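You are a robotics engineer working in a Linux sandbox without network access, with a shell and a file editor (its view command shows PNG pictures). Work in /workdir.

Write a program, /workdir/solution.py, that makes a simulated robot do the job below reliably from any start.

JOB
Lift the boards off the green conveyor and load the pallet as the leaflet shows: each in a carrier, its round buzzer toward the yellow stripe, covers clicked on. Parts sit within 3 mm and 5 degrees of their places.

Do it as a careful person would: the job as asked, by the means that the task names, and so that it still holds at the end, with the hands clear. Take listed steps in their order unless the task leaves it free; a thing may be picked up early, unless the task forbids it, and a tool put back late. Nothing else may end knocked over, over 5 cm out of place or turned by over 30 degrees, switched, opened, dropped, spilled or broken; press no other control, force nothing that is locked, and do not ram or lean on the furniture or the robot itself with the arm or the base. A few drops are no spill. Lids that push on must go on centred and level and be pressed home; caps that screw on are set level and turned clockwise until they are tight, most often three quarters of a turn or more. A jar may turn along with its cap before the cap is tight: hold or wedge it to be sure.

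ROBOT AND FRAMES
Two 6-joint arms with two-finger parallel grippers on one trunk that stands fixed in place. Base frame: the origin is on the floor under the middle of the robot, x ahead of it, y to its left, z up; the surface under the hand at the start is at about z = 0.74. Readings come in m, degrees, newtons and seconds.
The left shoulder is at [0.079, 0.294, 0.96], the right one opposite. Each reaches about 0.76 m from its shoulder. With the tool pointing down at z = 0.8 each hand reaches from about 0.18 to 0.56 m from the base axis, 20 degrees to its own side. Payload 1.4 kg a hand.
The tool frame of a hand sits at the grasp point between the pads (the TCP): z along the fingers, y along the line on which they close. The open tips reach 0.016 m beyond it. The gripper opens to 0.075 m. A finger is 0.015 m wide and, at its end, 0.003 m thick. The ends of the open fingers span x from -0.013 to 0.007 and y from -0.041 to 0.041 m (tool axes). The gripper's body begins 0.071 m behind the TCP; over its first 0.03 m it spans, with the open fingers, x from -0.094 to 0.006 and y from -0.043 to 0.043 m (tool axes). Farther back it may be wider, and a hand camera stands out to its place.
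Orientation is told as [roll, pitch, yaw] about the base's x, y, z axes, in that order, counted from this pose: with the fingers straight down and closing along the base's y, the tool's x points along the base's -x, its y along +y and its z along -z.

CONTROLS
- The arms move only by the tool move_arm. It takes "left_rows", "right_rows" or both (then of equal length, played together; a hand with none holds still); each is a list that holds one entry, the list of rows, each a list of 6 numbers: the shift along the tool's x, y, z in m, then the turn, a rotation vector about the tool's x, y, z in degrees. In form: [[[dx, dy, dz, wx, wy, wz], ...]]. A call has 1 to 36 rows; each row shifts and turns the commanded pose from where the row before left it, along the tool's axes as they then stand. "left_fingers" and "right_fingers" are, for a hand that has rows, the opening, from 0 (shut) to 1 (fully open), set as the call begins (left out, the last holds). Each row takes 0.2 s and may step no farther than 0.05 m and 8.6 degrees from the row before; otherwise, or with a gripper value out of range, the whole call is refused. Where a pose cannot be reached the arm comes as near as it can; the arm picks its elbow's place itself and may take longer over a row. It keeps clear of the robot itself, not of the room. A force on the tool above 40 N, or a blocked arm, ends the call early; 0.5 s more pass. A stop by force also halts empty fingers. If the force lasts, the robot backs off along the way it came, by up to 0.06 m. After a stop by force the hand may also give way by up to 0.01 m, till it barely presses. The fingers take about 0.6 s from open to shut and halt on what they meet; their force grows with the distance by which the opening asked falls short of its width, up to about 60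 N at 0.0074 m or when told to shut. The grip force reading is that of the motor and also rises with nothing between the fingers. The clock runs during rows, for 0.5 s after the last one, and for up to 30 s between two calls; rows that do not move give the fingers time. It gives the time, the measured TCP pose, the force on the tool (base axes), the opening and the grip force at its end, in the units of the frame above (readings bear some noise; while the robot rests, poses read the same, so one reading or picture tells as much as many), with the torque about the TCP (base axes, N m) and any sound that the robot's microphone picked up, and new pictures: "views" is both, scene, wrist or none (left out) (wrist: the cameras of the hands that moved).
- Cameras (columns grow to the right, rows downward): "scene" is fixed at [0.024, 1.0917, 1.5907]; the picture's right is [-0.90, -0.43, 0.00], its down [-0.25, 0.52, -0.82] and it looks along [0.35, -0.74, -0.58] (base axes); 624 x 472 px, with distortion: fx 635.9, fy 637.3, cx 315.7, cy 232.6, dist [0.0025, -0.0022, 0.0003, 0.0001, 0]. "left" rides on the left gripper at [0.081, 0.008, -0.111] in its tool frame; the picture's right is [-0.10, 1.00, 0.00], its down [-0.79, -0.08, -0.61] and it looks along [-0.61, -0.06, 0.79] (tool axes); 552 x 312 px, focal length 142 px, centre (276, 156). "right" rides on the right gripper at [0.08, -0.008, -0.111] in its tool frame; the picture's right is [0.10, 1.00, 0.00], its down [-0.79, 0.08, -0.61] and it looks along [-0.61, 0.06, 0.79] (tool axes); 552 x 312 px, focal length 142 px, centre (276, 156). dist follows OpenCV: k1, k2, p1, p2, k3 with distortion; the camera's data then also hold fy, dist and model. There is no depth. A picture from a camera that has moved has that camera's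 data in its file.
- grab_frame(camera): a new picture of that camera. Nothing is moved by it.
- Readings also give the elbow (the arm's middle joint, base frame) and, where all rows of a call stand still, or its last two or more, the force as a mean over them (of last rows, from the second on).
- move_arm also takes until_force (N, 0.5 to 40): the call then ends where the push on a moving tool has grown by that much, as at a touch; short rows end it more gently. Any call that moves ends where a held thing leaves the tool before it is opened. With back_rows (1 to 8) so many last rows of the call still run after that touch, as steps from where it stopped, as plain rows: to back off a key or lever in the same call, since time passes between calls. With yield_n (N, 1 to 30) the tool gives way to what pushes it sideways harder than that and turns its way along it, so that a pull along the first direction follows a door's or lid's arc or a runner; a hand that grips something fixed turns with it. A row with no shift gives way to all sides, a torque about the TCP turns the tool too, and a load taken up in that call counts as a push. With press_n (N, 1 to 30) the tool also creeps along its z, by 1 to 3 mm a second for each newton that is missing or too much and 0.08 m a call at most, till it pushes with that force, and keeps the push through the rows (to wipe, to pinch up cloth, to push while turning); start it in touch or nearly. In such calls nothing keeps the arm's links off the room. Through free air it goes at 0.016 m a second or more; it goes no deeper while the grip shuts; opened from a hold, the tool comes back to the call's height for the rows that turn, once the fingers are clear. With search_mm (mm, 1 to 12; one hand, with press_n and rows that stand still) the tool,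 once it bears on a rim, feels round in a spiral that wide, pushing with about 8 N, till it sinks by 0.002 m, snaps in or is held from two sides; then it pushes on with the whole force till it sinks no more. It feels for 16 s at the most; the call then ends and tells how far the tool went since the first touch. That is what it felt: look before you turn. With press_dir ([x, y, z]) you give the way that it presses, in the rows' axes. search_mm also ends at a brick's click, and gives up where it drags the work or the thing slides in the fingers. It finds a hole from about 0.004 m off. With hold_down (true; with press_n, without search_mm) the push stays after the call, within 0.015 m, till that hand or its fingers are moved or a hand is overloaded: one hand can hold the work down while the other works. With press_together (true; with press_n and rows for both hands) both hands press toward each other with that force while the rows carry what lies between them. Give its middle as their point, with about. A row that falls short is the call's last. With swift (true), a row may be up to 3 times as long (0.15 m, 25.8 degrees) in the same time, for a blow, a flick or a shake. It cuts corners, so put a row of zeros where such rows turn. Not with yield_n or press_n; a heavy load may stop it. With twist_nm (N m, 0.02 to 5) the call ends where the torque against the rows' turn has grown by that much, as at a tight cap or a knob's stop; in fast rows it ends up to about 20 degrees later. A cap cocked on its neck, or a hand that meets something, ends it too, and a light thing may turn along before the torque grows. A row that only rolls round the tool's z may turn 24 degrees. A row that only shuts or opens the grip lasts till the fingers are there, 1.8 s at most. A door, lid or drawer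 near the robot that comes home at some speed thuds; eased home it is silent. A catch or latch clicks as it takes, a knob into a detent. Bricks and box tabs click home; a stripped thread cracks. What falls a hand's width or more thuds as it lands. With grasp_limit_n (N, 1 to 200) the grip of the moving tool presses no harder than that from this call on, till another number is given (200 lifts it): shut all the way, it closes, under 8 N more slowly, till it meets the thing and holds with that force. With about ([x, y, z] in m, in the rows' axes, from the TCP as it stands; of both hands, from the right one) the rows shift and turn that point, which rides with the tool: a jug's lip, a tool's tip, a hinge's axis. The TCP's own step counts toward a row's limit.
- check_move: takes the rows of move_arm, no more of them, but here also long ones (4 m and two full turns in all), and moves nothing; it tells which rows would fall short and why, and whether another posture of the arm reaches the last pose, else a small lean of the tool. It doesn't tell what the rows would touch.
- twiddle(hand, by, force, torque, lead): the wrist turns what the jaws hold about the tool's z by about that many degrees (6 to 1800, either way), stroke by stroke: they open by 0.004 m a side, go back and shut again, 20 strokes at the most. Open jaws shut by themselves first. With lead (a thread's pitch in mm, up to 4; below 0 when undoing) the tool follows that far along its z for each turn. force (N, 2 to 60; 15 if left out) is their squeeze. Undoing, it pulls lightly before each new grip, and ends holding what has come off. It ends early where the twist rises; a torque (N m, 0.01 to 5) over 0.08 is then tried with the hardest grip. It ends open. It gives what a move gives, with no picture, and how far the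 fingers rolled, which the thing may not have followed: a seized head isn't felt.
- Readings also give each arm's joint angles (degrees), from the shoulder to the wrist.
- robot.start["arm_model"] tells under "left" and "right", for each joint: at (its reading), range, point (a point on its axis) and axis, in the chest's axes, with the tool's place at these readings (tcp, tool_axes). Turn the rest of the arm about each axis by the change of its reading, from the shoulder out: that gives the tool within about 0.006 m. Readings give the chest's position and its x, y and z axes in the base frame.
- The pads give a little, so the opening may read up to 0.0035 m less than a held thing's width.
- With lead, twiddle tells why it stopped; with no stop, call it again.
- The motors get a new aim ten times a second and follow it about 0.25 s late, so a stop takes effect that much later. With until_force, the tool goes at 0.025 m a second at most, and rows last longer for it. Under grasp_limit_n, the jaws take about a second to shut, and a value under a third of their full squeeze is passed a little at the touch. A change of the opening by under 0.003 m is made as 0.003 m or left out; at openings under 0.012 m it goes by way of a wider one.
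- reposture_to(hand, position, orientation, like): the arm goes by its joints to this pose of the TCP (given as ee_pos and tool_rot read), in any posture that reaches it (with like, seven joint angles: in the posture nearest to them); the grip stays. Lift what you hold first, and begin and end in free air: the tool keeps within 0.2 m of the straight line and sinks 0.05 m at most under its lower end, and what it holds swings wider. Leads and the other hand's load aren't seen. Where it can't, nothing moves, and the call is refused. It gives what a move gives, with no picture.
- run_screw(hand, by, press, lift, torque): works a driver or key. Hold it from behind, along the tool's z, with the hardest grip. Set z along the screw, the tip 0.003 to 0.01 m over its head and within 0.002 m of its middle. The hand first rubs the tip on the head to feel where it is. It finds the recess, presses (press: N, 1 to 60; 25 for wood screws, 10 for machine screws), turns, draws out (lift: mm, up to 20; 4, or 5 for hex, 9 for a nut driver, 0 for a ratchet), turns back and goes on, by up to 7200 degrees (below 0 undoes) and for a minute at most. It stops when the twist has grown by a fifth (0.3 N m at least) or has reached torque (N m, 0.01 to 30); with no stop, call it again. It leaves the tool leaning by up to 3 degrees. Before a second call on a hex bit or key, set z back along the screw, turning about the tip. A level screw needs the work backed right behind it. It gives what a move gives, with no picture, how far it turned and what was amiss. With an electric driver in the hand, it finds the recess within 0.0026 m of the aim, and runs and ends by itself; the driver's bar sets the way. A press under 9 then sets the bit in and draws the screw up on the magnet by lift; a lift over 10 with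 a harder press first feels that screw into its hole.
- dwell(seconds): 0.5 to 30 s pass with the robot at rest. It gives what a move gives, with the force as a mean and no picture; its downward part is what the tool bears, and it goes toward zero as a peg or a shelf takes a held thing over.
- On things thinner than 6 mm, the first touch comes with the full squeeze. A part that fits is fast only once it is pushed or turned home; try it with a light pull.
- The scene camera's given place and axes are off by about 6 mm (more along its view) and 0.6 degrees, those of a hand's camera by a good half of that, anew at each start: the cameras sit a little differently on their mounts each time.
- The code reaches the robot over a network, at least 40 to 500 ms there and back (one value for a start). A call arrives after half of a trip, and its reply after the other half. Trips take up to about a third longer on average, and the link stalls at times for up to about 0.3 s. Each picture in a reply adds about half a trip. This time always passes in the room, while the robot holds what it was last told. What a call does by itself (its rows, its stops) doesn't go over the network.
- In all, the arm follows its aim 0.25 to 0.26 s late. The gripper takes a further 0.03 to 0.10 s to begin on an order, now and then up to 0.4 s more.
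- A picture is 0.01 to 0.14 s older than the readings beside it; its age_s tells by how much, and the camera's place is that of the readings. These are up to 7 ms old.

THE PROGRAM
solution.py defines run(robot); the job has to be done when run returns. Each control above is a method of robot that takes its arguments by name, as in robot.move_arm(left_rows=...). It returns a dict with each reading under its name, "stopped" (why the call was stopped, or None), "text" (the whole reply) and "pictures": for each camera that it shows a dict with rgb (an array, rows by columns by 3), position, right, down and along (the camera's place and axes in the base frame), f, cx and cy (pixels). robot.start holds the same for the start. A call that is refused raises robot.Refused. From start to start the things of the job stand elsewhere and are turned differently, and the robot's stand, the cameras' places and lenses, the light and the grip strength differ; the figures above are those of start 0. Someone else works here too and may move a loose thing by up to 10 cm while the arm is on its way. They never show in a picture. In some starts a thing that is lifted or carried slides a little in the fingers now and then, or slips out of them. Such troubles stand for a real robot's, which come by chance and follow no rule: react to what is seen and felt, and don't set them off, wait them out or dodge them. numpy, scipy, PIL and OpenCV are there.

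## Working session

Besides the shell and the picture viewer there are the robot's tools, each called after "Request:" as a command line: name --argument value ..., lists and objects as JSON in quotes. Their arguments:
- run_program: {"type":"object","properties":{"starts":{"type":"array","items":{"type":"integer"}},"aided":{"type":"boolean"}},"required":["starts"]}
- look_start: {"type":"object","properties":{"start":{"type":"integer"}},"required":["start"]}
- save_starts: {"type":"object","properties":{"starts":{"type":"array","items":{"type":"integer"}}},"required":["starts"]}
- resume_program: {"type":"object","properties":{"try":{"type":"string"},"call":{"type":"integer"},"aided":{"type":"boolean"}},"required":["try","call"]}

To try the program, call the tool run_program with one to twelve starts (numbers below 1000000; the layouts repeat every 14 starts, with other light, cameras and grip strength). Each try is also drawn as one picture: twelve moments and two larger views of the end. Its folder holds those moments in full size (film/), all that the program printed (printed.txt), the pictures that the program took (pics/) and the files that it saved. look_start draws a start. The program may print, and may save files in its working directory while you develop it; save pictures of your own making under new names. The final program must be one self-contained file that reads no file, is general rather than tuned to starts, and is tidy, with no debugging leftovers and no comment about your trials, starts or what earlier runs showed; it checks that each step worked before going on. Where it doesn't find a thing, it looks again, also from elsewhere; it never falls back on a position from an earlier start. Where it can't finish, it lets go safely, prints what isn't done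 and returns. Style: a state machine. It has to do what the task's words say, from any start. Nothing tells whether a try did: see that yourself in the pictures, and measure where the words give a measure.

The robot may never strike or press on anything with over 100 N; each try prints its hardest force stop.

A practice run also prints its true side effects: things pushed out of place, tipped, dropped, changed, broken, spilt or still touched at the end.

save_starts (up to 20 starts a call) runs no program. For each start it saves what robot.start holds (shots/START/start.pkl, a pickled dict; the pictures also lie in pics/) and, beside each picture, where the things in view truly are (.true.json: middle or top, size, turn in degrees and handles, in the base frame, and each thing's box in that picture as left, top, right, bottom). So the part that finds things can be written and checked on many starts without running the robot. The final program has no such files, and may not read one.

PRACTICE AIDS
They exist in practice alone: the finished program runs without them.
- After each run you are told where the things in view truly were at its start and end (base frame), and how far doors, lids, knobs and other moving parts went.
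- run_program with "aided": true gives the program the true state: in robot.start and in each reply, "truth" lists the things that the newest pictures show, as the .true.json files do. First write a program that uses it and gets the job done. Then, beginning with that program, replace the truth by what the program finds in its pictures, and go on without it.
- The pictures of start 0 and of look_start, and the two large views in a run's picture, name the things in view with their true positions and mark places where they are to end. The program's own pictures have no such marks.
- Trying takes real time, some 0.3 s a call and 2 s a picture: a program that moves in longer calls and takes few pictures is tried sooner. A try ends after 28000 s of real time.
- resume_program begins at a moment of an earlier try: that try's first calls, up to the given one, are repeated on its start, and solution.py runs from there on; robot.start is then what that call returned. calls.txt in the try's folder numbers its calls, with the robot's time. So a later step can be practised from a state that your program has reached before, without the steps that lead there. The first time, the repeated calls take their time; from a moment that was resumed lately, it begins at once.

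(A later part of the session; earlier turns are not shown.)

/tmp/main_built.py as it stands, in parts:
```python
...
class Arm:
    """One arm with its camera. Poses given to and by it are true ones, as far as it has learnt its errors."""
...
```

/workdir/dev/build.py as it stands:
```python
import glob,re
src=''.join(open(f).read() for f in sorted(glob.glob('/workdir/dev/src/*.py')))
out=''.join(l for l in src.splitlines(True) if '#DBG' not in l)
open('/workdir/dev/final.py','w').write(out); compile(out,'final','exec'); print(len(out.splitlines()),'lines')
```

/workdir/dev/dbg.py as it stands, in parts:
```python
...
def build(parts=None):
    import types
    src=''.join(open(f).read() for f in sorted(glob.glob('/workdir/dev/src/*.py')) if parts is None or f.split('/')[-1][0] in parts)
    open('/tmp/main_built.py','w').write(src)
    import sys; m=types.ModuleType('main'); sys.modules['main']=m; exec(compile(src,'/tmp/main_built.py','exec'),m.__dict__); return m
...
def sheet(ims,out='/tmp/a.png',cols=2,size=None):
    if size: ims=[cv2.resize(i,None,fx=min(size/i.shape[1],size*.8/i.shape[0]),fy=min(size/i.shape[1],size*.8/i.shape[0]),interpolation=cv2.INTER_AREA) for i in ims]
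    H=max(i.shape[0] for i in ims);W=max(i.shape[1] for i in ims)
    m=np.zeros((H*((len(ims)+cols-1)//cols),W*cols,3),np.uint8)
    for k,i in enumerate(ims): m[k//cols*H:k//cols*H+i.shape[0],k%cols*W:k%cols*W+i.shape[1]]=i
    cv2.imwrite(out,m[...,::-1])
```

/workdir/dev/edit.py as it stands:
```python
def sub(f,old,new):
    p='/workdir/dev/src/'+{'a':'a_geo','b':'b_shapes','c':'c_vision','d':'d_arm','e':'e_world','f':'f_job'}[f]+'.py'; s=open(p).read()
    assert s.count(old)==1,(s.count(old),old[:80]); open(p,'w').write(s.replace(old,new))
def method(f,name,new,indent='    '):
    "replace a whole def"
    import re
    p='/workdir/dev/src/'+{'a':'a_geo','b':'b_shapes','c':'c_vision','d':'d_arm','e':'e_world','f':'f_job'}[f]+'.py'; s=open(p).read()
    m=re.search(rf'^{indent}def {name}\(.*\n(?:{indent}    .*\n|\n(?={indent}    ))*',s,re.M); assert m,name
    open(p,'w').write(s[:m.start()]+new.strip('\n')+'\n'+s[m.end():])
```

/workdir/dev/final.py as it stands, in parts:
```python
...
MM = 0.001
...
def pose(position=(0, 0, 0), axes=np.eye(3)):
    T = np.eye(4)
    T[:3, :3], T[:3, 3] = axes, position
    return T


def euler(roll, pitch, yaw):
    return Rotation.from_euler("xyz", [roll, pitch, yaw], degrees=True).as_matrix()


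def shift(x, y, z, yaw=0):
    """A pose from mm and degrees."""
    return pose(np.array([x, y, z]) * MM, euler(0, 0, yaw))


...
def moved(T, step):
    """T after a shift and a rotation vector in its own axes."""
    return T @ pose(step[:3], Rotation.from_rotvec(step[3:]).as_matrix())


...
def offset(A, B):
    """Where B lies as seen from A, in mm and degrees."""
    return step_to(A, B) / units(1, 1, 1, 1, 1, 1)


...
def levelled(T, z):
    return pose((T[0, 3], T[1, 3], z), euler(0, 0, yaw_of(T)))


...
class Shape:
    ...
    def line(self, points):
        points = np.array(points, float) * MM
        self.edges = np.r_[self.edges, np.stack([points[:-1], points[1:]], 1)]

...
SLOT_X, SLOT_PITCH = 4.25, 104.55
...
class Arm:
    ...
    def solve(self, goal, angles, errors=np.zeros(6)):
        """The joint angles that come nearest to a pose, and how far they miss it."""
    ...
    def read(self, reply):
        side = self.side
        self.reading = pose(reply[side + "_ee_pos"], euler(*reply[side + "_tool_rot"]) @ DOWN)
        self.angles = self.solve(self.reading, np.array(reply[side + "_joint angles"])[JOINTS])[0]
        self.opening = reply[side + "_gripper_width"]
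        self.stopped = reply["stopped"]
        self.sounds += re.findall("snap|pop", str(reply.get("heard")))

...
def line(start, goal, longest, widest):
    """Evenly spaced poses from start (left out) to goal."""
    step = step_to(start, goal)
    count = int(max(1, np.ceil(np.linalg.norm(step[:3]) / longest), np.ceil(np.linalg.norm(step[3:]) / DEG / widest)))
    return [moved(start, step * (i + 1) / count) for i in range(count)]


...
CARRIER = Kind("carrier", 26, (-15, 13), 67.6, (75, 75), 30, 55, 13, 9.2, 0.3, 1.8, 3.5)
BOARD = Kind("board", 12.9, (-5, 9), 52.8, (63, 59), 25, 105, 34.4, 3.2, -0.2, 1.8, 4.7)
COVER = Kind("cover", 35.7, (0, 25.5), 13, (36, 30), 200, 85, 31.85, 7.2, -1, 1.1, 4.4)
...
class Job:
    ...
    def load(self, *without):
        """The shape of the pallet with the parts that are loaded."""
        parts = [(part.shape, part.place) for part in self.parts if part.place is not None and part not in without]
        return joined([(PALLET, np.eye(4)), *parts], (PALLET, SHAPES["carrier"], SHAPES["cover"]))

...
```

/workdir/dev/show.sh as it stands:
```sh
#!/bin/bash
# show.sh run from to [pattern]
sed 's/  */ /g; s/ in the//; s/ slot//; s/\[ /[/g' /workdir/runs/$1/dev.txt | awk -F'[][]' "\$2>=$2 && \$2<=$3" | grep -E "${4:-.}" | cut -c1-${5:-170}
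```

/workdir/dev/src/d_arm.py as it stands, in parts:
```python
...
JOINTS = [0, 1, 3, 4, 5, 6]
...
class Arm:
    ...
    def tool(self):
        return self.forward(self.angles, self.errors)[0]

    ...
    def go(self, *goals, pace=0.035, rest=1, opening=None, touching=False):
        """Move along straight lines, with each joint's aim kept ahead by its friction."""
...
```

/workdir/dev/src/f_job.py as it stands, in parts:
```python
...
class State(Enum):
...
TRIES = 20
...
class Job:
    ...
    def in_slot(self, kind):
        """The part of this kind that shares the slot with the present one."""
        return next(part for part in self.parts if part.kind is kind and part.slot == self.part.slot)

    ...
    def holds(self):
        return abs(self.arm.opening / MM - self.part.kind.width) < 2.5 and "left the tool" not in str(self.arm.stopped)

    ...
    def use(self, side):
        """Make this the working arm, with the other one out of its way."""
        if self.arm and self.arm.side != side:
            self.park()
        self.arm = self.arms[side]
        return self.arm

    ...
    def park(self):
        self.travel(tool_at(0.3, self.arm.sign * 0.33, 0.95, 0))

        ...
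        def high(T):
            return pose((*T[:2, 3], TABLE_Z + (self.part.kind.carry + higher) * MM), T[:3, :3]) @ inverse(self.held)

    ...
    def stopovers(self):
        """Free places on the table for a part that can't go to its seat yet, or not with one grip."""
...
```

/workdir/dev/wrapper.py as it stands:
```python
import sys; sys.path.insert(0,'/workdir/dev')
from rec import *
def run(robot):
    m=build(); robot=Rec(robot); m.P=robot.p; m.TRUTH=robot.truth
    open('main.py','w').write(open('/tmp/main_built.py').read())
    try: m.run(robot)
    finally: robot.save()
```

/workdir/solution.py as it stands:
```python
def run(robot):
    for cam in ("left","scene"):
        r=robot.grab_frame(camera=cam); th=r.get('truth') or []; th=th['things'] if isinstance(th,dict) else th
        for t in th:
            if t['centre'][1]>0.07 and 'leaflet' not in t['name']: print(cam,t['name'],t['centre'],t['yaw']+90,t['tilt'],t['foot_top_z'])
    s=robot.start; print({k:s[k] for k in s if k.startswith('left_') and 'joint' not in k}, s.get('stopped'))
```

Request:
resume_program --try "032_start108" --call 270 --aided true

```text
start 108: the program ran to its end; ended at 474 s after 2 calls; force stops 0; side effects: wj cover0 is still touched; picture: runs/034_start108/film.png
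truly, at the start (base frame, m): board pallet middle [0.422, 0.036, 0.751], turned -80.0 degrees; aluminium board carrier middle [0.524, -0.238, 0.753], turned -122.0 degrees; aluminium board carrier middle [0.381, -0.244, 0.753], turned -72.0 degrees; aluminium board carrier middle [0.525, -0.352, 0.753], turned -78.0 degrees; green controller board middle [0.52, 0.37, 0.805], turned -84.0 degrees; blue controller board middle [0.525, 0.484, 0.805], turned -93.0 degrees; green controller board middle [0.52, 0.275, 0.805], turned -93.0 degrees; transit cover middle [0.589, 0.097, 0.758], turned -96.0 degrees; transit cover middle [0.608, -0.006, 0.758], turned -89.0 degrees; transit cover middle [0.609, -0.1, 0.758], turned -95.0 degrees
truly, at the end (base frame, m): board pallet middle [0.42, 0.036, 0.751], turned -79.0 degrees; aluminium board carrier middle [0.387, 0.137, 0.798], turned -79.0 degrees; aluminium board carrier middle [0.425, 0.038, 0.766], turned -79.0 degrees; aluminium board carrier middle [0.445, -0.066, 0.766], turned -79.0 degrees; green controller board middle [0.447, -0.066, 0.783], turned -79.0 degrees; blue controller board middle [0.426, 0.037, 0.781], turned -79.0 degrees; green controller board middle [0.375, 0.135, 0.808], turned -78.0 degrees; transit cover middle [0.456, 0.143, 0.868], turned -77.0 degrees; transit cover middle [0.425, 0.038, 0.79], turned -79.0 degrees; transit cover middle [0.609, -0.1, 0.758], turned -95.0 degrees; leaflet middle [0.805, 0.068, 0.873], turned -98.0 degrees
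left aluminium board carrier [0.388, 0.137, 0.796] 11.0 41 [0.754, 0.839]
left green controller board [0.377, 0.135, 0.807] 12.0 41 [0.771, 0.843]
left transit cover [0.458, 0.143, 0.866] 13.0 14 [0.834, 0.899]
scene aluminium board carrier [0.387, 0.137, 0.798] 11.0 42 [0.754, 0.841]
scene green controller board [0.376, 0.135, 0.808] 12.0 42 [0.771, 0.845]
scene transit cover [0.457, 0.143, 0.867] 13.0 13 [0.835, 0.9]
{'left_ee_pos': [0.4806, 0.1354, 0.9091], 'left_tool_rot': [-5.8, -43.1, 18.4], 'left_force': [6.6, 0.2, 5.1], 'left_mean force': [8.2, -0.09, 6.96], 'left_moment': [0.11, -0.1, -0.05], 'left_gripper_width': 0.0129, 'left_grasp_force': 59.1, 'left_elbow': [0.15, 0.254, 1.211]} None
```

```bash
cd /workdir; cp dev/wrapper.py solution.py
```

```text
(no output)
```

Request:
run_program --starts '[108]' --aided true

```text
start 108: the program ran to its end; ended at 551 s after 315 calls; force stops 0; side effects: none; picture: runs/035_start108/film.png
truly, at the start (base frame, m): board pallet middle [0.422, 0.036, 0.751], turned -80.0 degrees; aluminium board carrier middle [0.524, -0.238, 0.753], turned -122.0 degrees; aluminium board carrier middle [0.381, -0.244, 0.753], turned -72.0 degrees; aluminium board carrier middle [0.525, -0.352, 0.753], turned -78.0 degrees; green controller board middle [0.52, 0.37, 0.805], turned -84.0 degrees; blue controller board middle [0.525, 0.484, 0.805], turned -93.0 degrees; green controller board middle [0.52, 0.275, 0.805], turned -93.0 degrees; transit cover middle [0.589, 0.097, 0.758], turned -96.0 degrees; transit cover middle [0.608, -0.006, 0.758], turned -89.0 degrees; transit cover middle [0.609, -0.1, 0.758], turned -95.0 degrees
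truly, at the end (base frame, m): board pallet middle [0.421, 0.036, 0.751], turned -79.0 degrees; aluminium board carrier middle [0.405, 0.138, 0.766], turned -79.0 degrees; aluminium board carrier middle [0.425, 0.038, 0.766], turned -79.0 degrees; aluminium board carrier middle [0.444, -0.066, 0.766], turned -79.0 degrees; green controller board middle [0.445, -0.066, 0.781], turned -79.0 degrees; blue controller board middle [0.425, 0.037, 0.781], turned -79.0 degrees; green controller board middle [0.406, 0.138, 0.781], turned -79.0 degrees; transit cover middle [0.405, 0.138, 0.79], turned -79.0 degrees; transit cover middle [0.425, 0.038, 0.79], turned -80.0 degrees; transit cover middle [0.444, -0.066, 0.79], turned -79.0 degrees
The green board for the right slot doesn't sit right; taking it again.
The blue board for the middle slot doesn't sit right; taking it again.
The green board for the left slot doesn't sit right; taking it again.
```

```bash
cd /workdir; cat > dev/probe.py <<'EOF'
def run(robot):
    print(robot.start['text'][:900])
    for cam in ("left",):
        r=robot.grab_frame(camera=cam); th=r.get('truth') or []; th=th['things'] if isinstance(th,dict) else th
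        for t in th:
            if t['centre'][1]>0.07 and 'leaflet' not in t['name']: print(cam,t['name'],t['centre'],t['yaw']+90,t['tilt'],t['foot_top_z'])
        print(r['pictures'][cam]['position'])
EOF
cp dev/probe.py solution.py; grep -A32 "APPROACH cover for the left" runs/035_start108/dev.txt | cut -c1-170 | grep -v judge | head -24
```

```text
[236] APPROACH cover for the left slot
[236]   plan left -28 113 [588.4   91.7  740.28  -0.01  -0.18  -7.6 ] ([0.589, 0.097, 0.758], -6.0, 0, [0.74, 0.776])
[238]       colour {'cover': 0.9484335903293191}
[238]       colour {'cover': 0.9484335903293191}
[238] GRASP cover for the left slot
[240]       colour {'cover': 0.9283158454092029}
[240]       colour {'cover': 0.9283158454092029}
[240]   above [ 0.01  0.16 17.25  0.15  0.56  0.16]
[241]   down [ 4.52 -1.13  7.73 -0.24 -0.65  0.17]
[242]   down [ 4.24 -0.99  7.72 -0.03 -0.69 -0.24]
[243]   down [ 5.98 -1.59  7.28 -0.22 -0.97 -0.03]
[244] APPROACH cover for the left slot
[244]   plan left -30 115 [590.36  92.93 740.05   0.09  -0.16  -7.35] ([0.589, 0.097, 0.758], -6.0, 0, [0.74, 0.776])
[246]       colour {'cover': 0.9283985552159171}
[246]       colour {'cover': 0.9288728355041066}
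[246]       colour {'cover': 0.8578146557091494}
[246] GRASP cover for the left slot
[248]       colour {'cover': 0.926481221863301}
[248]       colour {'cover': 0.9264245822430096}
[248]   above [ 5.99 -0.44 25.87 -0.11  0.86 -0.47]
[249]   down [ 5.93  0.78  8.72  0.15 -1.09  0.1 ]
[250]   down [ 1.86 -0.14 -0.9  -0.11 -0.19 -0.08]
[251]   opening 0.0129
[251] CARRY cover for the left slot
```

Request:
resume_program --try "032_start108" --call 268 --aided true

```text
start 108: the program ran to its end; ended at 469 s after 1 calls; force stops 0; side effects: wj cover0 is still touched; picture: runs/036_start108/film.png
truly, at the start (base frame, m): board pallet middle [0.422, 0.036, 0.751], turned -80.0 degrees; aluminium board carrier middle [0.524, -0.238, 0.753], turned -122.0 degrees; aluminium board carrier middle [0.381, -0.244, 0.753], turned -72.0 degrees; aluminium board carrier middle [0.525, -0.352, 0.753], turned -78.0 degrees; green controller board middle [0.52, 0.37, 0.805], turned -84.0 degrees; blue controller board middle [0.525, 0.484, 0.805], turned -93.0 degrees; green controller board middle [0.52, 0.275, 0.805], turned -93.0 degrees; transit cover middle [0.589, 0.097, 0.758], turned -96.0 degrees; transit cover middle [0.608, -0.006, 0.758], turned -89.0 degrees; transit cover middle [0.609, -0.1, 0.758], turned -95.0 degrees
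truly, at the end (base frame, m): board pallet middle [0.422, 0.036, 0.751], turned -80.0 degrees; aluminium board carrier middle [0.407, 0.138, 0.766], turned -80.0 degrees; aluminium board carrier middle [0.427, 0.038, 0.766], turned -80.0 degrees; aluminium board carrier middle [0.445, -0.066, 0.766], turned -80.0 degrees; green controller board middle [0.447, -0.067, 0.783], turned -80.0 degrees; blue controller board middle [0.428, 0.037, 0.781], turned -80.0 degrees; green controller board middle [0.406, 0.137, 0.781], turned -80.0 degrees; transit cover middle [0.589, 0.096, 0.758], turned -96.0 degrees; transit cover middle [0.427, 0.038, 0.79], turned -80.0 degrees; transit cover middle [0.609, -0.1, 0.758], turned -95.0 degrees; leaflet middle [0.805, 0.068, 0.873], turned -98.0 degrees
time_s: 468.9
left_ee_pos: [0.5863, 0.0983, 0.7729]
left_tool_rot: [4.9, -24.3, -7.3]
left_force: [0.6, 0.4, -0.2]
left_mean force: [0.81, -0.34, 0.19]
left_moment: [0.02, 0.04, 0.01]
left_gripper_width: 0.0129
left_grasp_force: 59.1
left_joint angles: [23.1, 67.9, 0.0, 47.1, 42.8, 101.2, 14.7]
left_elbow: [0.303, 0.196, 1.059]
right_ee_pos: [0.2991, -0.3312, 0.9519]
right_tool_rot: [1.2, 1.5, -1.1]
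right_force: [-1.3, 0.5, -0.3]
right_mean force: [-1.55, 0.44, -0.66]
right_moment: [0.02, -0.04, -0.05]
right_gripper_width: 0.03
right_grasp_force: 0.0
right_joint angles: [-7.1, 4.7, 0.0, 106.4, 70.5, 89.0, -6.0]
right_elbow: [0.1009, -0.305, 1.2231]
left joints allow a turn about the tool's z of: [130.0, -100.0]
chest position: [-0.0001, 0.0001, 0.96]
chest axes: [[1.0, 0.0, 0.0], [0.0, 1.0, 0.0], [0.0, 0.0, 1.0]]
left aluminium board carrier [0.407, 0.138, 0.766] 10.0 0 [0.753, 0.779]
left green controller board [0.406, 0.137, 0.781] 10.0 0 [0.775, 0.788]
left transit cover [0.589, 0.096, 0.758] -6.0 0 [0.74, 0.776]
[0.4676 0.1119 0.8401]
```

```bash
cd /workdir/dev; cat > t73.py <<'EOF'
# collect (angles before, after, lead) per move from logs, without vision
from dbg import *
import types,sys
m=build(); m.P=lambda *a:None
def moves(run):
    log=pickle.load(open(f'/workdir/runs/{run}/log.pkl','rb')); start=log[0][2]
    arms={s:m.Arm(types.SimpleNamespace(start=start),s) for s in ('left','right')}; out=[]
    for i,(n,k,r) in enumerate(log):
        if n=='reposture_to': a=arms[k['hand']]; a.aim=a.reading
        if n!='move_arm': continue
        s='left' if 'left_rows' in k else 'right'; a=arms[s]; before=a.angles; aims=[a.solve(a.aim,a.angles)[0]]
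        for row in k[s+'_rows'][0]:
            a.aim=m.moved(a.aim,np.array(row)*[1,1,1,m.DEG,m.DEG,m.DEG]); aims.append(a.solve(a.aim,aims[-1])[0])
        a.read(r)
        if r['stopped']: a.aim=a.reading; continue
        if 'out of reach' in r['text']: continue
        out.append(dict(i=i,side=s,before=before,after=a.angles,aims=np.array(aims),p=a.reading[:3,3],force=a.force,opening=a.opening))
    return out
if __name__=='__main__':
    import os
    for run in sys.argv[1:]:
        if not os.path.exists(f'/tmp/mv_{run}.pkl'): pickle.dump(moves(run),open(f'/tmp/mv_{run}.pkl','wb'))
EOF
python3 t73.py 035_start108 $(cd ../runs; ls -d 031* 029_start3[0-9]) ; cat > t74.py <<'EOF'
from dbg import *
import sys
runs=sys.argv[2:]; J=int(sys.argv[1]); W,H=390,260; ims=[]
for run in runs:
  M=pickle.load(open(f'/tmp/mv_{run}.pkl','rb'))
  for side in ('left','right'):
    im=np.full((H,W,3),255,np.uint8)
    for k in range(-4,5): cv2.line(im,(0,H//2-k*30),(W,H//2-k*30),(0,0,0) if k==0 else (220,)*3)
    for d in M:
        if d['side']!=side: continue
        lead=(d['aims'][-1]-d['after'])[J]; mv=(d['after']-d['before'])[J]
        r=np.hypot(d['p'][0]-.079,abs(d['p'][1])-.294 if (d['p'][1]>0)==(side=='left') else abs(d['p'][1])+.294)
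        c=(0,150,0) if mv>.15 else (255,0,0) if mv<-.15 else (170,170,170)
        cv2.circle(im,(int((r-.15)*750),int(H/2-lead*30)),2,c,-1)
    cv2.putText(im,run[4:]+' '+side,(4,14),0,.45,(0,0,0)); cv2.rectangle(im,(0,0),(W-1,H-1),(0,0,0)); ims.append(im)
sheet(ims,cols=4)
EOF
python3 t74.py 1 035_start108 031_start47 031_start22 031_start26 031_start39 029_start33 029_start36 029_start38
```

```text
(no output)
```

View /tmp/a.png

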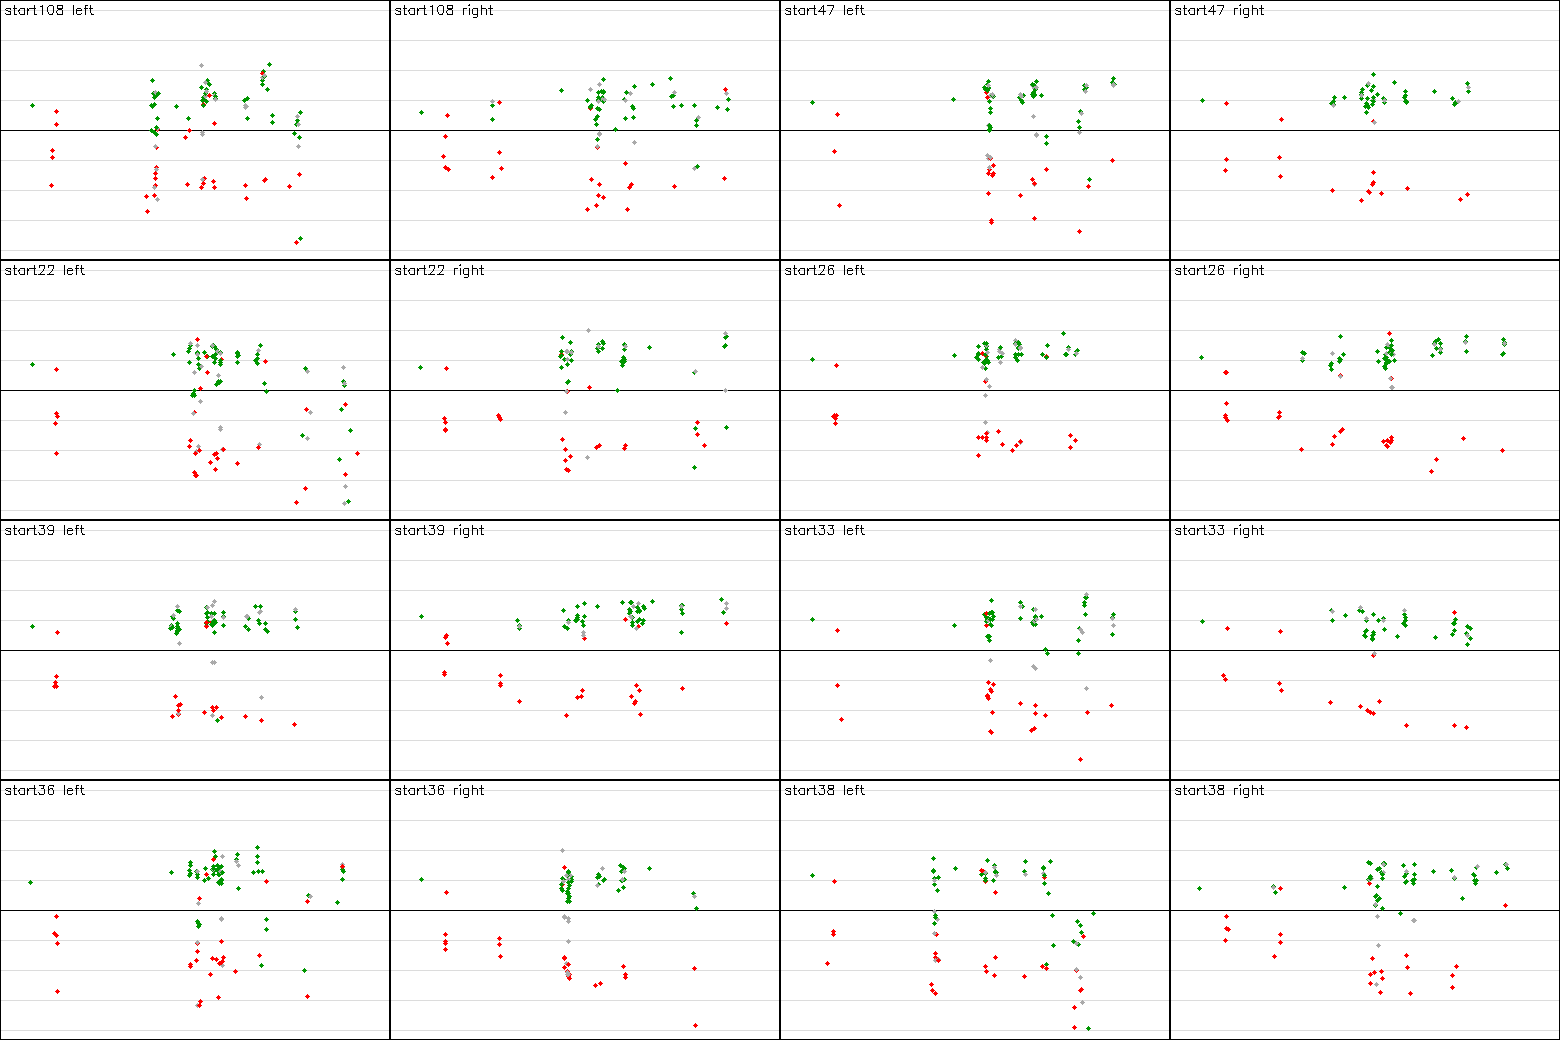

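```bash
cd /workdir/dev; cat > t75.py <<'EOF'
from dbg import *
import sys
M=pickle.load(open(f'/tmp/mv_{sys.argv[1]}.pkl','rb'))
for d in M:
    if int(sys.argv[2])<=d['i']<=int(sys.argv[3]):
        print(d['i'],d['side'][0],len(d['aims'])-1,(d['p']*1e3).round(),'ang',d['after'][1:4].round(1),'moved',(d['after']-d['before'])[:4],'aimd',(d['aims'][-1]-d['aims'][0])[:4],'lead',(d['aims'][-1]-d['after'])[:4],d['force'])
EOF
python3 t75.py 035_start108 234 256; echo; for r in 031_start22 029_start38; do python3 - $r <<'EOF'
import pickle,sys,numpy as np
M=pickle.load(open(f'/tmp/mv_{sys.argv[1]}.pkl','rb'))
print(sys.argv[1],[d['i'] for d in M if (d['aims'][-1]-d['after'])[1]<-3])
EOF
done
```

```text
234 r 16 [ 299. -333.  952.] ang [  4.7 106.4  70.5] moved [-52.96 -30.62  16.68  42.82] aimd [-53.87 -28.19  18.16  41.87] lead [-0.94 -0.2   0.53 -1.33] [-2.   0.2 -1. ]
235 l 15 [521.  33. 938.] ang [55.  34.5 69.4] moved [ 37.99  47.84 -69.28  -4.73] aimd [ 38.86  49.25 -69.4   -4.3 ] lead [0.95 0.48 0.45 0.97] [1.  0.6 0.7]
237 l 12 [587. 102. 821.] ang [65.1 41.3 51.3] moved [-11.27  10.11   6.81 -18.11] aimd [-12.05   9.5    6.62 -18.91] lead [ 0.17 -0.13  0.25  0.17] [-5.8  2.2 -0.3]
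239 l 7 [589. 101. 789.] ang [68.6 41.8 48.2] moved [-0.03  3.43  0.43 -3.14] aimd [ 0.13  3.74  2.06 -4.44] lead [ 0.33  0.18  1.88 -1.13] [-1.8  0.3  0.9]
241 l 7 [592. 100. 779.] ang [68.5 44.4 44.3] moved [-0.01 -0.05  2.64 -3.84] aimd [ 0.   -0.03  3.19 -4.  ] lead [ 0.34  0.2   2.43 -1.29] [-0.4  0.8  1.4]
242 l 5 [592. 100. 779.] ang [68.4 44.7 44.1] moved [ 0.04 -0.14  0.3  -0.18] aimd [ 0.06 -0.89  0.33 -0.33] lead [ 0.36 -0.55  2.46 -1.44] [ 0.7 -1.   0.9]
243 l 5 [593.  99. 779.] ang [68.6 44.5 43.9] moved [-0.01  0.22 -0.23 -0.28] aimd [-0.08  0.53  0.33 -0.33] lead [ 0.29 -0.24  3.03 -1.49] [-1.6 -0.2  0. ]
244 l 7 [594. 100. 807.] ang [69.1 36.9 51.8] moved [-0.04  0.48 -7.55  7.98] aimd [-0.   -2.91 -9.34  9.54] lead [ 0.34 -3.63  1.23  0.08] [-0.3  0.1 -1.2]
245 l 3 [581. 105. 809.] ang [62.6 49.3 45.7] moved [ 0.21 -6.52 12.39 -6.12] aimd [ 0.6  -4.77 10.85 -6.87] lead [ 0.73 -1.88 -0.31 -0.66] [-2.   0.7 -1. ]
247 l 6 [594.  97. 797.] ang [67.5 42.5 46.7] moved [ 0.08  4.92 -6.83  0.93] aimd [ 0.09  7.37 -6.41  0.73] lead [ 0.74  0.58  0.11 -0.86] [-4.3  1.6  0.2]
249 l 9 [592.  98. 780.] ang [65.3 51.5 38.1] moved [ 0.23 -2.21  9.   -8.58] aimd [ 0.29 -4.26 11.41 -9.02] lead [ 0.8  -1.47  2.52 -1.3 ] [ 1.6 -0.9  0.5]
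250 l 6 [589.  98. 770.] ang [66.  52.  37.6] moved [-0.    0.7   0.53 -0.43] aimd [ 0.04  2.48  0.33 -0.16] lead [ 0.84  0.3   2.31 -1.03] [-0.5  2.2  2.4]
251 l 6 [589.  97. 770.] ang [65.8 52.4 37.2] moved [ 0.02 -0.14  0.34 -0.45] aimd [0. 0. 0. 0.] lead [ 0.82  0.44  1.97 -0.58] [-0.6  1.1  4.3]
252 l 9 [587.  96. 840.] ang [64.2 39.1 53.7] moved [  0.15  -1.59 -13.3   16.48] aimd [ -0.02  -5.77 -14.    16.99] lead [ 0.65 -3.74  1.26 -0.07] [ 0.4  0.  -2.2]
253 l 10 [452. 142. 879.] ang [ 18.7 111.   19.8] moved [  5.03 -45.56  71.94 -33.82] aimd [  5.49 -41.83  72.15 -25.07] lead [ 1.11 -0.    1.46  8.68] [2.8 0.6 3.8]
255 l 5 [472. 142. 863.] ang [28.5 98.2 30.2] moved [ -1.61   9.79 -12.8   10.34] aimd [ -2.1   10.62 -14.     5.25] lead [0.62 0.82 0.27 3.59] [0.4 2.2 1.3]
256 l 6 [446. 140. 880.] ang [ 18.2 110.7  21.6] moved [  1.97 -10.27  12.52  -8.59] aimd [  2.74 -11.34  15.59  -5.58] lead [ 1.39 -0.24  3.35  6.6 ] [ 5.4 -0.2  5.5]

031_start22 [209, 212, 213, 215, 248]
029_start38 [213, 214, 219, 229]
```

```bash
cd /workdir; bash dev/show.sh 035_start108 251 262 | grep -v judge; python3 - <<'EOF'
import pickle
L=pickle.load(open('/workdir/runs/035_start108/log.pkl','rb'))
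for i in (235,237,241,243,244,249,252,253,255,256):
    r=L[i][2]; print(i,r['left_joint angles'],r['left_ee_pos'],r['left_moment'],[l for l in r['text'].split('\n') if not l.startswith(('left_','right_','chest'))])
th=L[254][2]['truth']; th=th['things'] if isinstance(th,dict) else th
print([(t['name'][:9],t['centre'],t['tilt']) for t in th if t['centre'][1]>.07])
EOF
```

```text
[251] opening 0.0129
[251] CARRY cover for the left
[254] pallet 0.4 [-4.89 1.01 -5.07 -0.19 0.42 -1.48]
[254] carrier 0.15 [-0. -0.21 -0.01]
[254] held 0.73 [-4.7 -0.19 0.31 -0.1 0.89 0.03]
[254] miss [46.64 -15.3 83.08 -4.27 -10.15 3.06] [2.8 0.6 3.8] ([0.454, 0.133, 0.87], 13.0, 11, [0.841, 0.9])
[257] pallet 0.48 [-1.88 1.56 1.59 0.35 -0.23 0.62]
[257] carrier 0.15 [-0. 0.02 -0. ]
[257] held 0.76 [-4.66 -0.22 0.18 -0.08 0.99 -0.05]
[257] miss [45.35 -20.65 80.38 -4.32 -8.82 0.13] [5.4 -0.2 5.5] ([0.449, 0.13, 0.872], 11.0, 10, [0.843, 0.901])
[261] pallet 0.85 [4.75 -4.42 -0.3 -0.27 -0.49 0.34]
[261] carrier 0.75 [-0.29 -0.25 0.08]
[261] held 0.8 [-4.87 -0.29 0.33 0.1 0.77 -0.07]
[261] miss [-12.39 5.3 90.64 1.49 2.33 -0.81] [3.7 -1.4 0.4] ([0.393, 0.141, 0.881], 10.0, 3, [0.86, 0.902])
235 [34.0, 55.0, 0.0, 34.6, 69.4, 110.3, 32.5] [0.5208, 0.0326, 0.9377] [-0.04, 0.04, -0.02] ['time_s: 419.4', "left joints allow a turn about the tool's z of: [150.0, -80.0]", 'stops so far: 1']
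237 [22.7, 65.2, 0.0, 41.3, 51.3, 101.0, 15.3] [0.587, 0.1018, 0.8214] [-0.01, -0.01, 0.03] ['time_s: 423.2', "left joints allow a turn about the tool's z of: [130.0, -100.0]", 'stops so far: 1']
241 [22.7, 68.5, 0.0, 44.5, 44.3, 101.0, 15.3] [0.5921, 0.1, 0.7793] [0.01, 0.01, 0.02] ['time_s: 428.2', "left joints allow a turn about the tool's z of: [130.0, -100.0]", 'stops so far: 1']
243 [22.6, 68.7, 0.0, 44.3, 44.0, 100.9, 15.0] [0.5933, 0.0994, 0.7787] [0.04, 0.0, 0.0] ['time_s: 431.5', "left joints allow a turn about the tool's z of: [130.0, -100.0]", 'stops so far: 1']
244 [22.6, 69.2, 0.0, 36.8, 51.9, 100.9, 15.0] [0.5935, 0.0995, 0.8067] [0.01, -0.04, 0.0] ['time_s: 433.5', "left joints allow a turn about the tool's z of: [130.0, -100.0]", 'stops so far: 1']
249 [23.2, 65.3, 0.0, 51.5, 38.1, 102.2, 14.9] [0.5923, 0.0983, 0.7795] [-0.01, 0.02, -0.02] ['time_s: 440.2', "left joints allow a turn about the tool's z of: [130.0, -100.0]", 'stops so far: 1']
252 [23.3, 64.2, 0.0, 39.2, 53.5, 101.4, 15.2] [0.587, 0.0965, 0.84] [0.0, -0.01, -0.01] ['time_s: 446.7', "left joints allow a turn about the tool's z of: [130.0, -100.0]", 'stops so far: 1']
253 [28.3, 18.6, 0.0, 111.0, 19.8, 115.1, 35.6] [0.452, 0.1422, 0.8788] [0.11, -0.03, -0.07] ['time_s: 449.3', "left joints allow a turn about the tool's z of: [160.0, -80.0]", 'stops so far: 1']
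255 [26.7, 28.5, 0.0, 98.2, 30.3, 114.3, 36.3] [0.4715, 0.1425, 0.8627] [0.13, -0.03, -0.05] ['time_s: 452.6', "left joints allow a turn about the tool's z of: [160.0, -80.0]", 'stops so far: 1']
256 [28.7, 18.2, 0.0, 110.7, 21.6, 113.8, 34.1] [0.4455, 0.1396, 0.8802] [0.13, 0.1, -0.07] ['time_s: 454.4', "left joints allow a turn about the tool's z of: [160.0, -80.0]", 'stops so far: 1']
[('aluminium', [0.385, 0.136, 0.799], 46), ('green con', [0.374, 0.135, 0.809], 46), ('transit c', [0.454, 0.133, 0.87], 11)]
```

```bash
cd /workdir/dev; cat > t76.py <<'EOF'
from dbg import *
import sys,types
m=build()
for run in sys.argv[1:]:
    M=pickle.load(open(f'/tmp/mv_{run}.pkl','rb')); L=pickle.load(open(f'/workdir/runs/{run}/log.pkl','rb'))
    stops=[(i,'left' if 'left_rows' in k else 'right') for i,(n,k,r) in enumerate(L) if n=='move_arm' and r['stopped']]
    print(run,stops)
    cuts=[0]+[i for i,_ in stops]+[9999]
    for side in ('left','right'):
        for a,b in zip(cuts,cuts[1:]):
            S=[d for d in M if d['side']==side and a<d['i']<b]; row=[]
            for J in range(6):
                v=[[ (d['aims'][-1]-d['after'])[J] for d in S if len(d['aims'])>5 and s*(d['aims'][-1]-d['aims'][-5])[J]>.3 and s*(d['after']-d['before'])[J]>.5] for s in (1,-1)]
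                row.append((np.median(v[0])+np.median(v[1]))/2 if v[0] and v[1] else np.nan)
            if len(S)>6: print('   ',side,a,b,len(S),np.array(row))
EOF
python3 t76.py 035_start108 031_start22 031_start47 029_start38 031_start39
```

```text
035_start108 [(229, 'right')]
    left 0 229 75 [ 0.07 -0.26 -0.39  0.16  0.13 -0.01]
    left 229 9999 32 [ 0.61 -0.71  0.92  0.35 -0.04  0.13]
    right 0 229 67 [ 0.02 -0.33 -0.11 -0.04  0.1  -0.1 ]
    right 229 9999 24 [-0.15 -1.04  0.02 -1.14   nan  0.03]
031_start22 [(199, 'right'), (239, 'left')]
    left 0 199 70 [ 0.02 -0.34  0.06 -0.21  0.08 -0.  ]
    left 199 239 21 [ 0.38 -1.84  2.58 -1.     nan  0.27]
    left 239 9999 24 [-0.25 -1.29 -0.41 -0.49  0.22  0.12]
    right 0 199 52 [ 0.   -0.24 -0.12 -0.1   0.12 -0.1 ]
    right 239 9999 27 [ 0.57 -0.39  1.5  -0.32 -3.58  0.11]
031_start47 [(204, 'left')]
    left 0 204 71 [-0.04 -0.16 -0.42  0.07  0.05 -0.01]
    left 204 9999 23 [-0.03 -1.46  0.25 -0.86  0.28  0.32]
    right 0 204 51 [ 0.14 -0.51 -0.1  -0.26  0.18  0.09]
    right 204 9999 20 [ 0.52  0.   -0.23  0.25   nan  0.35]
029_start38 [(197, 'right')]
    left 0 197 58 [ 0.03 -0.17 -0.13 -0.05  0.03 -0.08]
    left 197 9999 31 [-0.02 -1.36  2.34  0.17 -0.26 -0.28]
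    right 0 197 61 [-0.12 -0.27 -0.16 -0.1   0.12 -0.09]
    right 197 9999 30 [-0.15 -1.07 -0.36 -0.84   nan  0.29]
031_start39 []
    left 0 9999 94 [ 0.02 -0.48  0.21 -0.1   0.13 -0.07]
    right 0 9999 85 [ 0.01 -0.17 -0.27  0.04  0.12  0.07]
```

```bash
cd /workdir/dev; python3 - <<'EOF'
from edit import sub
sub('d','''        self.reading = pose(reply[side + "_ee_pos"], euler(*reply[side + "_tool_rot"]) @ DOWN)
        self.angles = self.solve(self.reading, np.array(reply[side + "_joint angles"])[JOINTS])[0]
''','''        self.posture = dict(position=reply[side + "_ee_pos"], orientation=reply[side + "_tool_rot"],
                            like=reply[side + "_joint angles"])
        self.reading = pose(self.posture["position"], euler(*self.posture["orientation"]) @ DOWN)
        self.angles = self.solve(self.reading, np.array(self.posture["like"])[JOINTS])[0]
''')
sub('d','''                if not self.stopped and "out of reach" in reply["text"]:
                    # The robot has cut its rows short; this tells it anew to aim at where it stands.
                    self.robot.reposture_to(hand=side, position=reply[side + "_ee_pos"],
                                            orientation=reply[side + "_tool_rot"], like=reply[side + "_joint angles"])
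                    self.stopped = "out of reach"
                if self.stopped:
                    break
        except self.robot.Refused:
            self.stopped = "refused"
        self.aim = self.reading if self.stopped else start
''','''                if not self.stopped and "out of reach" in reply["text"]:
                    self.stopped = "out of reach"
                if self.stopped:
                    break
        except self.robot.Refused:
            self.stopped = "refused"
        self.aim = start
        if self.stopped:
            self.aim_anew()

    def aim_anew(self):
        """Have the robot aim at where the tool stands. A stop of either arm leaves the aims of both unknown."""
        self.aim = self.reading
        with suppress(self.robot.Refused):
            self.robot.reposture_to(hand=self.side, **self.posture)
''')
sub('a','''import re
from dataclasses''','''import re
from contextlib import suppress
from dataclasses''')
sub('f','''        if self.arm and self.arm.side != side:
            self.park()
        self.arm = self.arms[side]
        return self.arm
''','''        if self.arm.side != side:
            self.park()
            self.arm = self.arms[side]
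            self.arm.aim_anew()
        return self.arm
''')
sub('f','''        self.arm = None
        self.parts''','''        self.arm = self.arms["right"]
        self.parts''')
sub('f','''        for side in ("right", "left"):
            self.arm = self.arms[side]
            self.park()
        for side in ("left", "right"):
            arm = self.use(side)
''','''        for side in ("left", "right"):
            arm = self.use(side)
            self.park()
''')
sub('f','''        if arm.tool[2, 3] < high(arm.tool @ self.held)[2, 3] - 8 * MM:
            arm.go(high(arm.tool @ self.held), pace=0.015)
''','''        for _ in range(4):
            if self.holds() and arm.tool[2, 3] < high(arm.tool @ self.held)[2, 3] - 8 * MM:
                arm.go(high(arm.tool @ self.held), pace=0.015)
                P('  lifted', round((arm.tool[2, 3] - high(arm.tool @ self.held)[2, 3]) / MM)) #DBG
''')
sub('f','''    def may_try(self):''','''    def doubt_below(self):
        """What the part goes onto is in its way: that counts as loose again, and will be seated anew."""
        if self.part.kind is not CARRIER:
            below = self.in_slot(BOARD if self.part.kind is COVER else CARRIER)
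            below.pose, below.place, below.misses = self.pallet @ below.place, None, 1

    def may_try(self):''')
sub('f','''            # The board under it is in the way: the cover comes off again, and the board is seated anew.
            board = self.in_slot(BOARD)
            board.pose, board.place, board.misses = self.pallet @ board.place, None, 1
''','''            self.doubt_below()
''')
sub('f','''                height = -2.5 if height < 2 else height
        return State.SET_DOWN
''','''                height = -2.5 if height < 2 else height
        self.doubt_below()
        return State.SET_DOWN
''')
EOF
grep -n "self.sounds" src/d_arm.py; sed -n '/def calibrate/,/def choose/p' src/f_job.py | head -12
```

```text
31:        self.sounds = []
92:        self.sounds += re.findall("snap|pop", str(reply.get("heard")))
    def calibrate(self):
        """Find each camera's place from its own fingers, and each arm's errors from the pallet."""
        for side in ("left", "right"):
            arm = self.use(side)
            self.park()
            for y in (0.32, 0.4, 0.24):
                arm.go(tool_at(0.27, arm.sign * y, 0.83, -15), opening=FULL_OPENING, rest=2)
                view = arm.look()
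                gains = np.array(PAINT["table"][0]) / np.median(view.rgb[70:125, 170:380], (0, 1))
                view.rgb *= gains
                seen, share = fit(view, *view.hand, units(3.5, 3.5, 3.5, 0.3, 0.3, 0.3), reaches=(10, 8) + WIDE)
                P('  fingers', share) #DBG
```

```bash
cd /workdir/dev; python3 - <<'EOF'
from edit import sub
sub('f','''    def doubt_below(self):
        """What the part goes onto is in its way: that counts as loose again, and will be seated anew."""
        if self.part.kind is not CARRIER:
            below = self.in_slot(BOARD if self.part.kind is COVER else CARRIER)
            below.pose, below.place, below.misses = self.pallet @ below.place, None, 1
''','''    def doubt_below(self):
        """What the part goes onto is in its way: that counts as loose again, and will be seated anew."""
        for below in self.under(self.part)[-1:]:
            below.pose, below.place, below.misses = self.pallet @ below.place, None, 1
''')
sub('f','''    def seat_of(self, part):
        """A part's place on the pallet: in its slot, or on the carrier as that stands there."""
        slot = shift(SLOT_X, part.slot * SLOT_PITCH, 0) if part.kind is CARRIER else self.in_slot(CARRIER).place
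        return levelled(slot, part.kind.seat * MM)
''','''    def under(self, part):
        """The parts that go into the same slot before this one."""
        return [other for other in self.parts[:self.parts.index(part)] if other.slot == part.slot]

    def ready(self, part):
        return all(other.place is not None for other in self.under(part))

    def seat_of(self, part):
        """A part's place on the pallet: in its slot, or on the carrier as that stands there."""
        on_carrier = self.under(part) and self.ready(part)
        slot = self.in_slot(CARRIER).place if on_carrier else shift(SLOT_X, part.slot * SLOT_PITCH, 0)
        return levelled(slot, part.kind.seat * MM)
''')
sub('f','''        for i, part in enumerate(self.parts):
            ready = all(other.place is not None for other in self.parts[:i] if other.slot == part.slot)
            if part.place is None and part.tries < TRIES and ready:
''','''        for part in self.parts:
            if part.place is None and part.tries < TRIES and self.ready(part):
''')
sub('f','''        blocked = kind is COVER and self.in_slot(BOARD).place is None
        for goal in ([] if blocked else [seat]) + self.stopovers():
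''','''        for goal in ([seat] if self.ready(part) else []) + self.stopovers():
''')
sub('f','''                seated = np.abs(offset(self.pallet @ self.seat_of(part), part.pose)).max() < 4
''','''                seated = self.ready(part) and np.abs(offset(self.pallet @ self.seat_of(part), part.pose)).max() < 4
''')
EOF
grep -n "in_slot" src/f_job.py; cp wrapper.py ../solution.py; python3 build.py; python3 /tmp/unused.py
```

```text
67:    def in_slot(self, kind):
81:        slot = self.in_slot(CARRIER).place if on_carrier else shift(SLOT_X, part.slot * SLOT_PITCH, 0)
225:            carrier = self.in_slot(CARRIER)
535:                self.in_slot(CARRIER).place = levelled(inverse(pallet[1]) @ seat, CARRIER.seat * MM)
1472 lines
never read: ['_', '__init__', '__str__', 'approach', 'calibrate', 'check', 'choose', 'click', 'drag', 'find', 'finish', 'grasp', 'hand_on', 'inspect', 'recover', 'release', 'seek', 'set_down']
undefined: []
125 0
```

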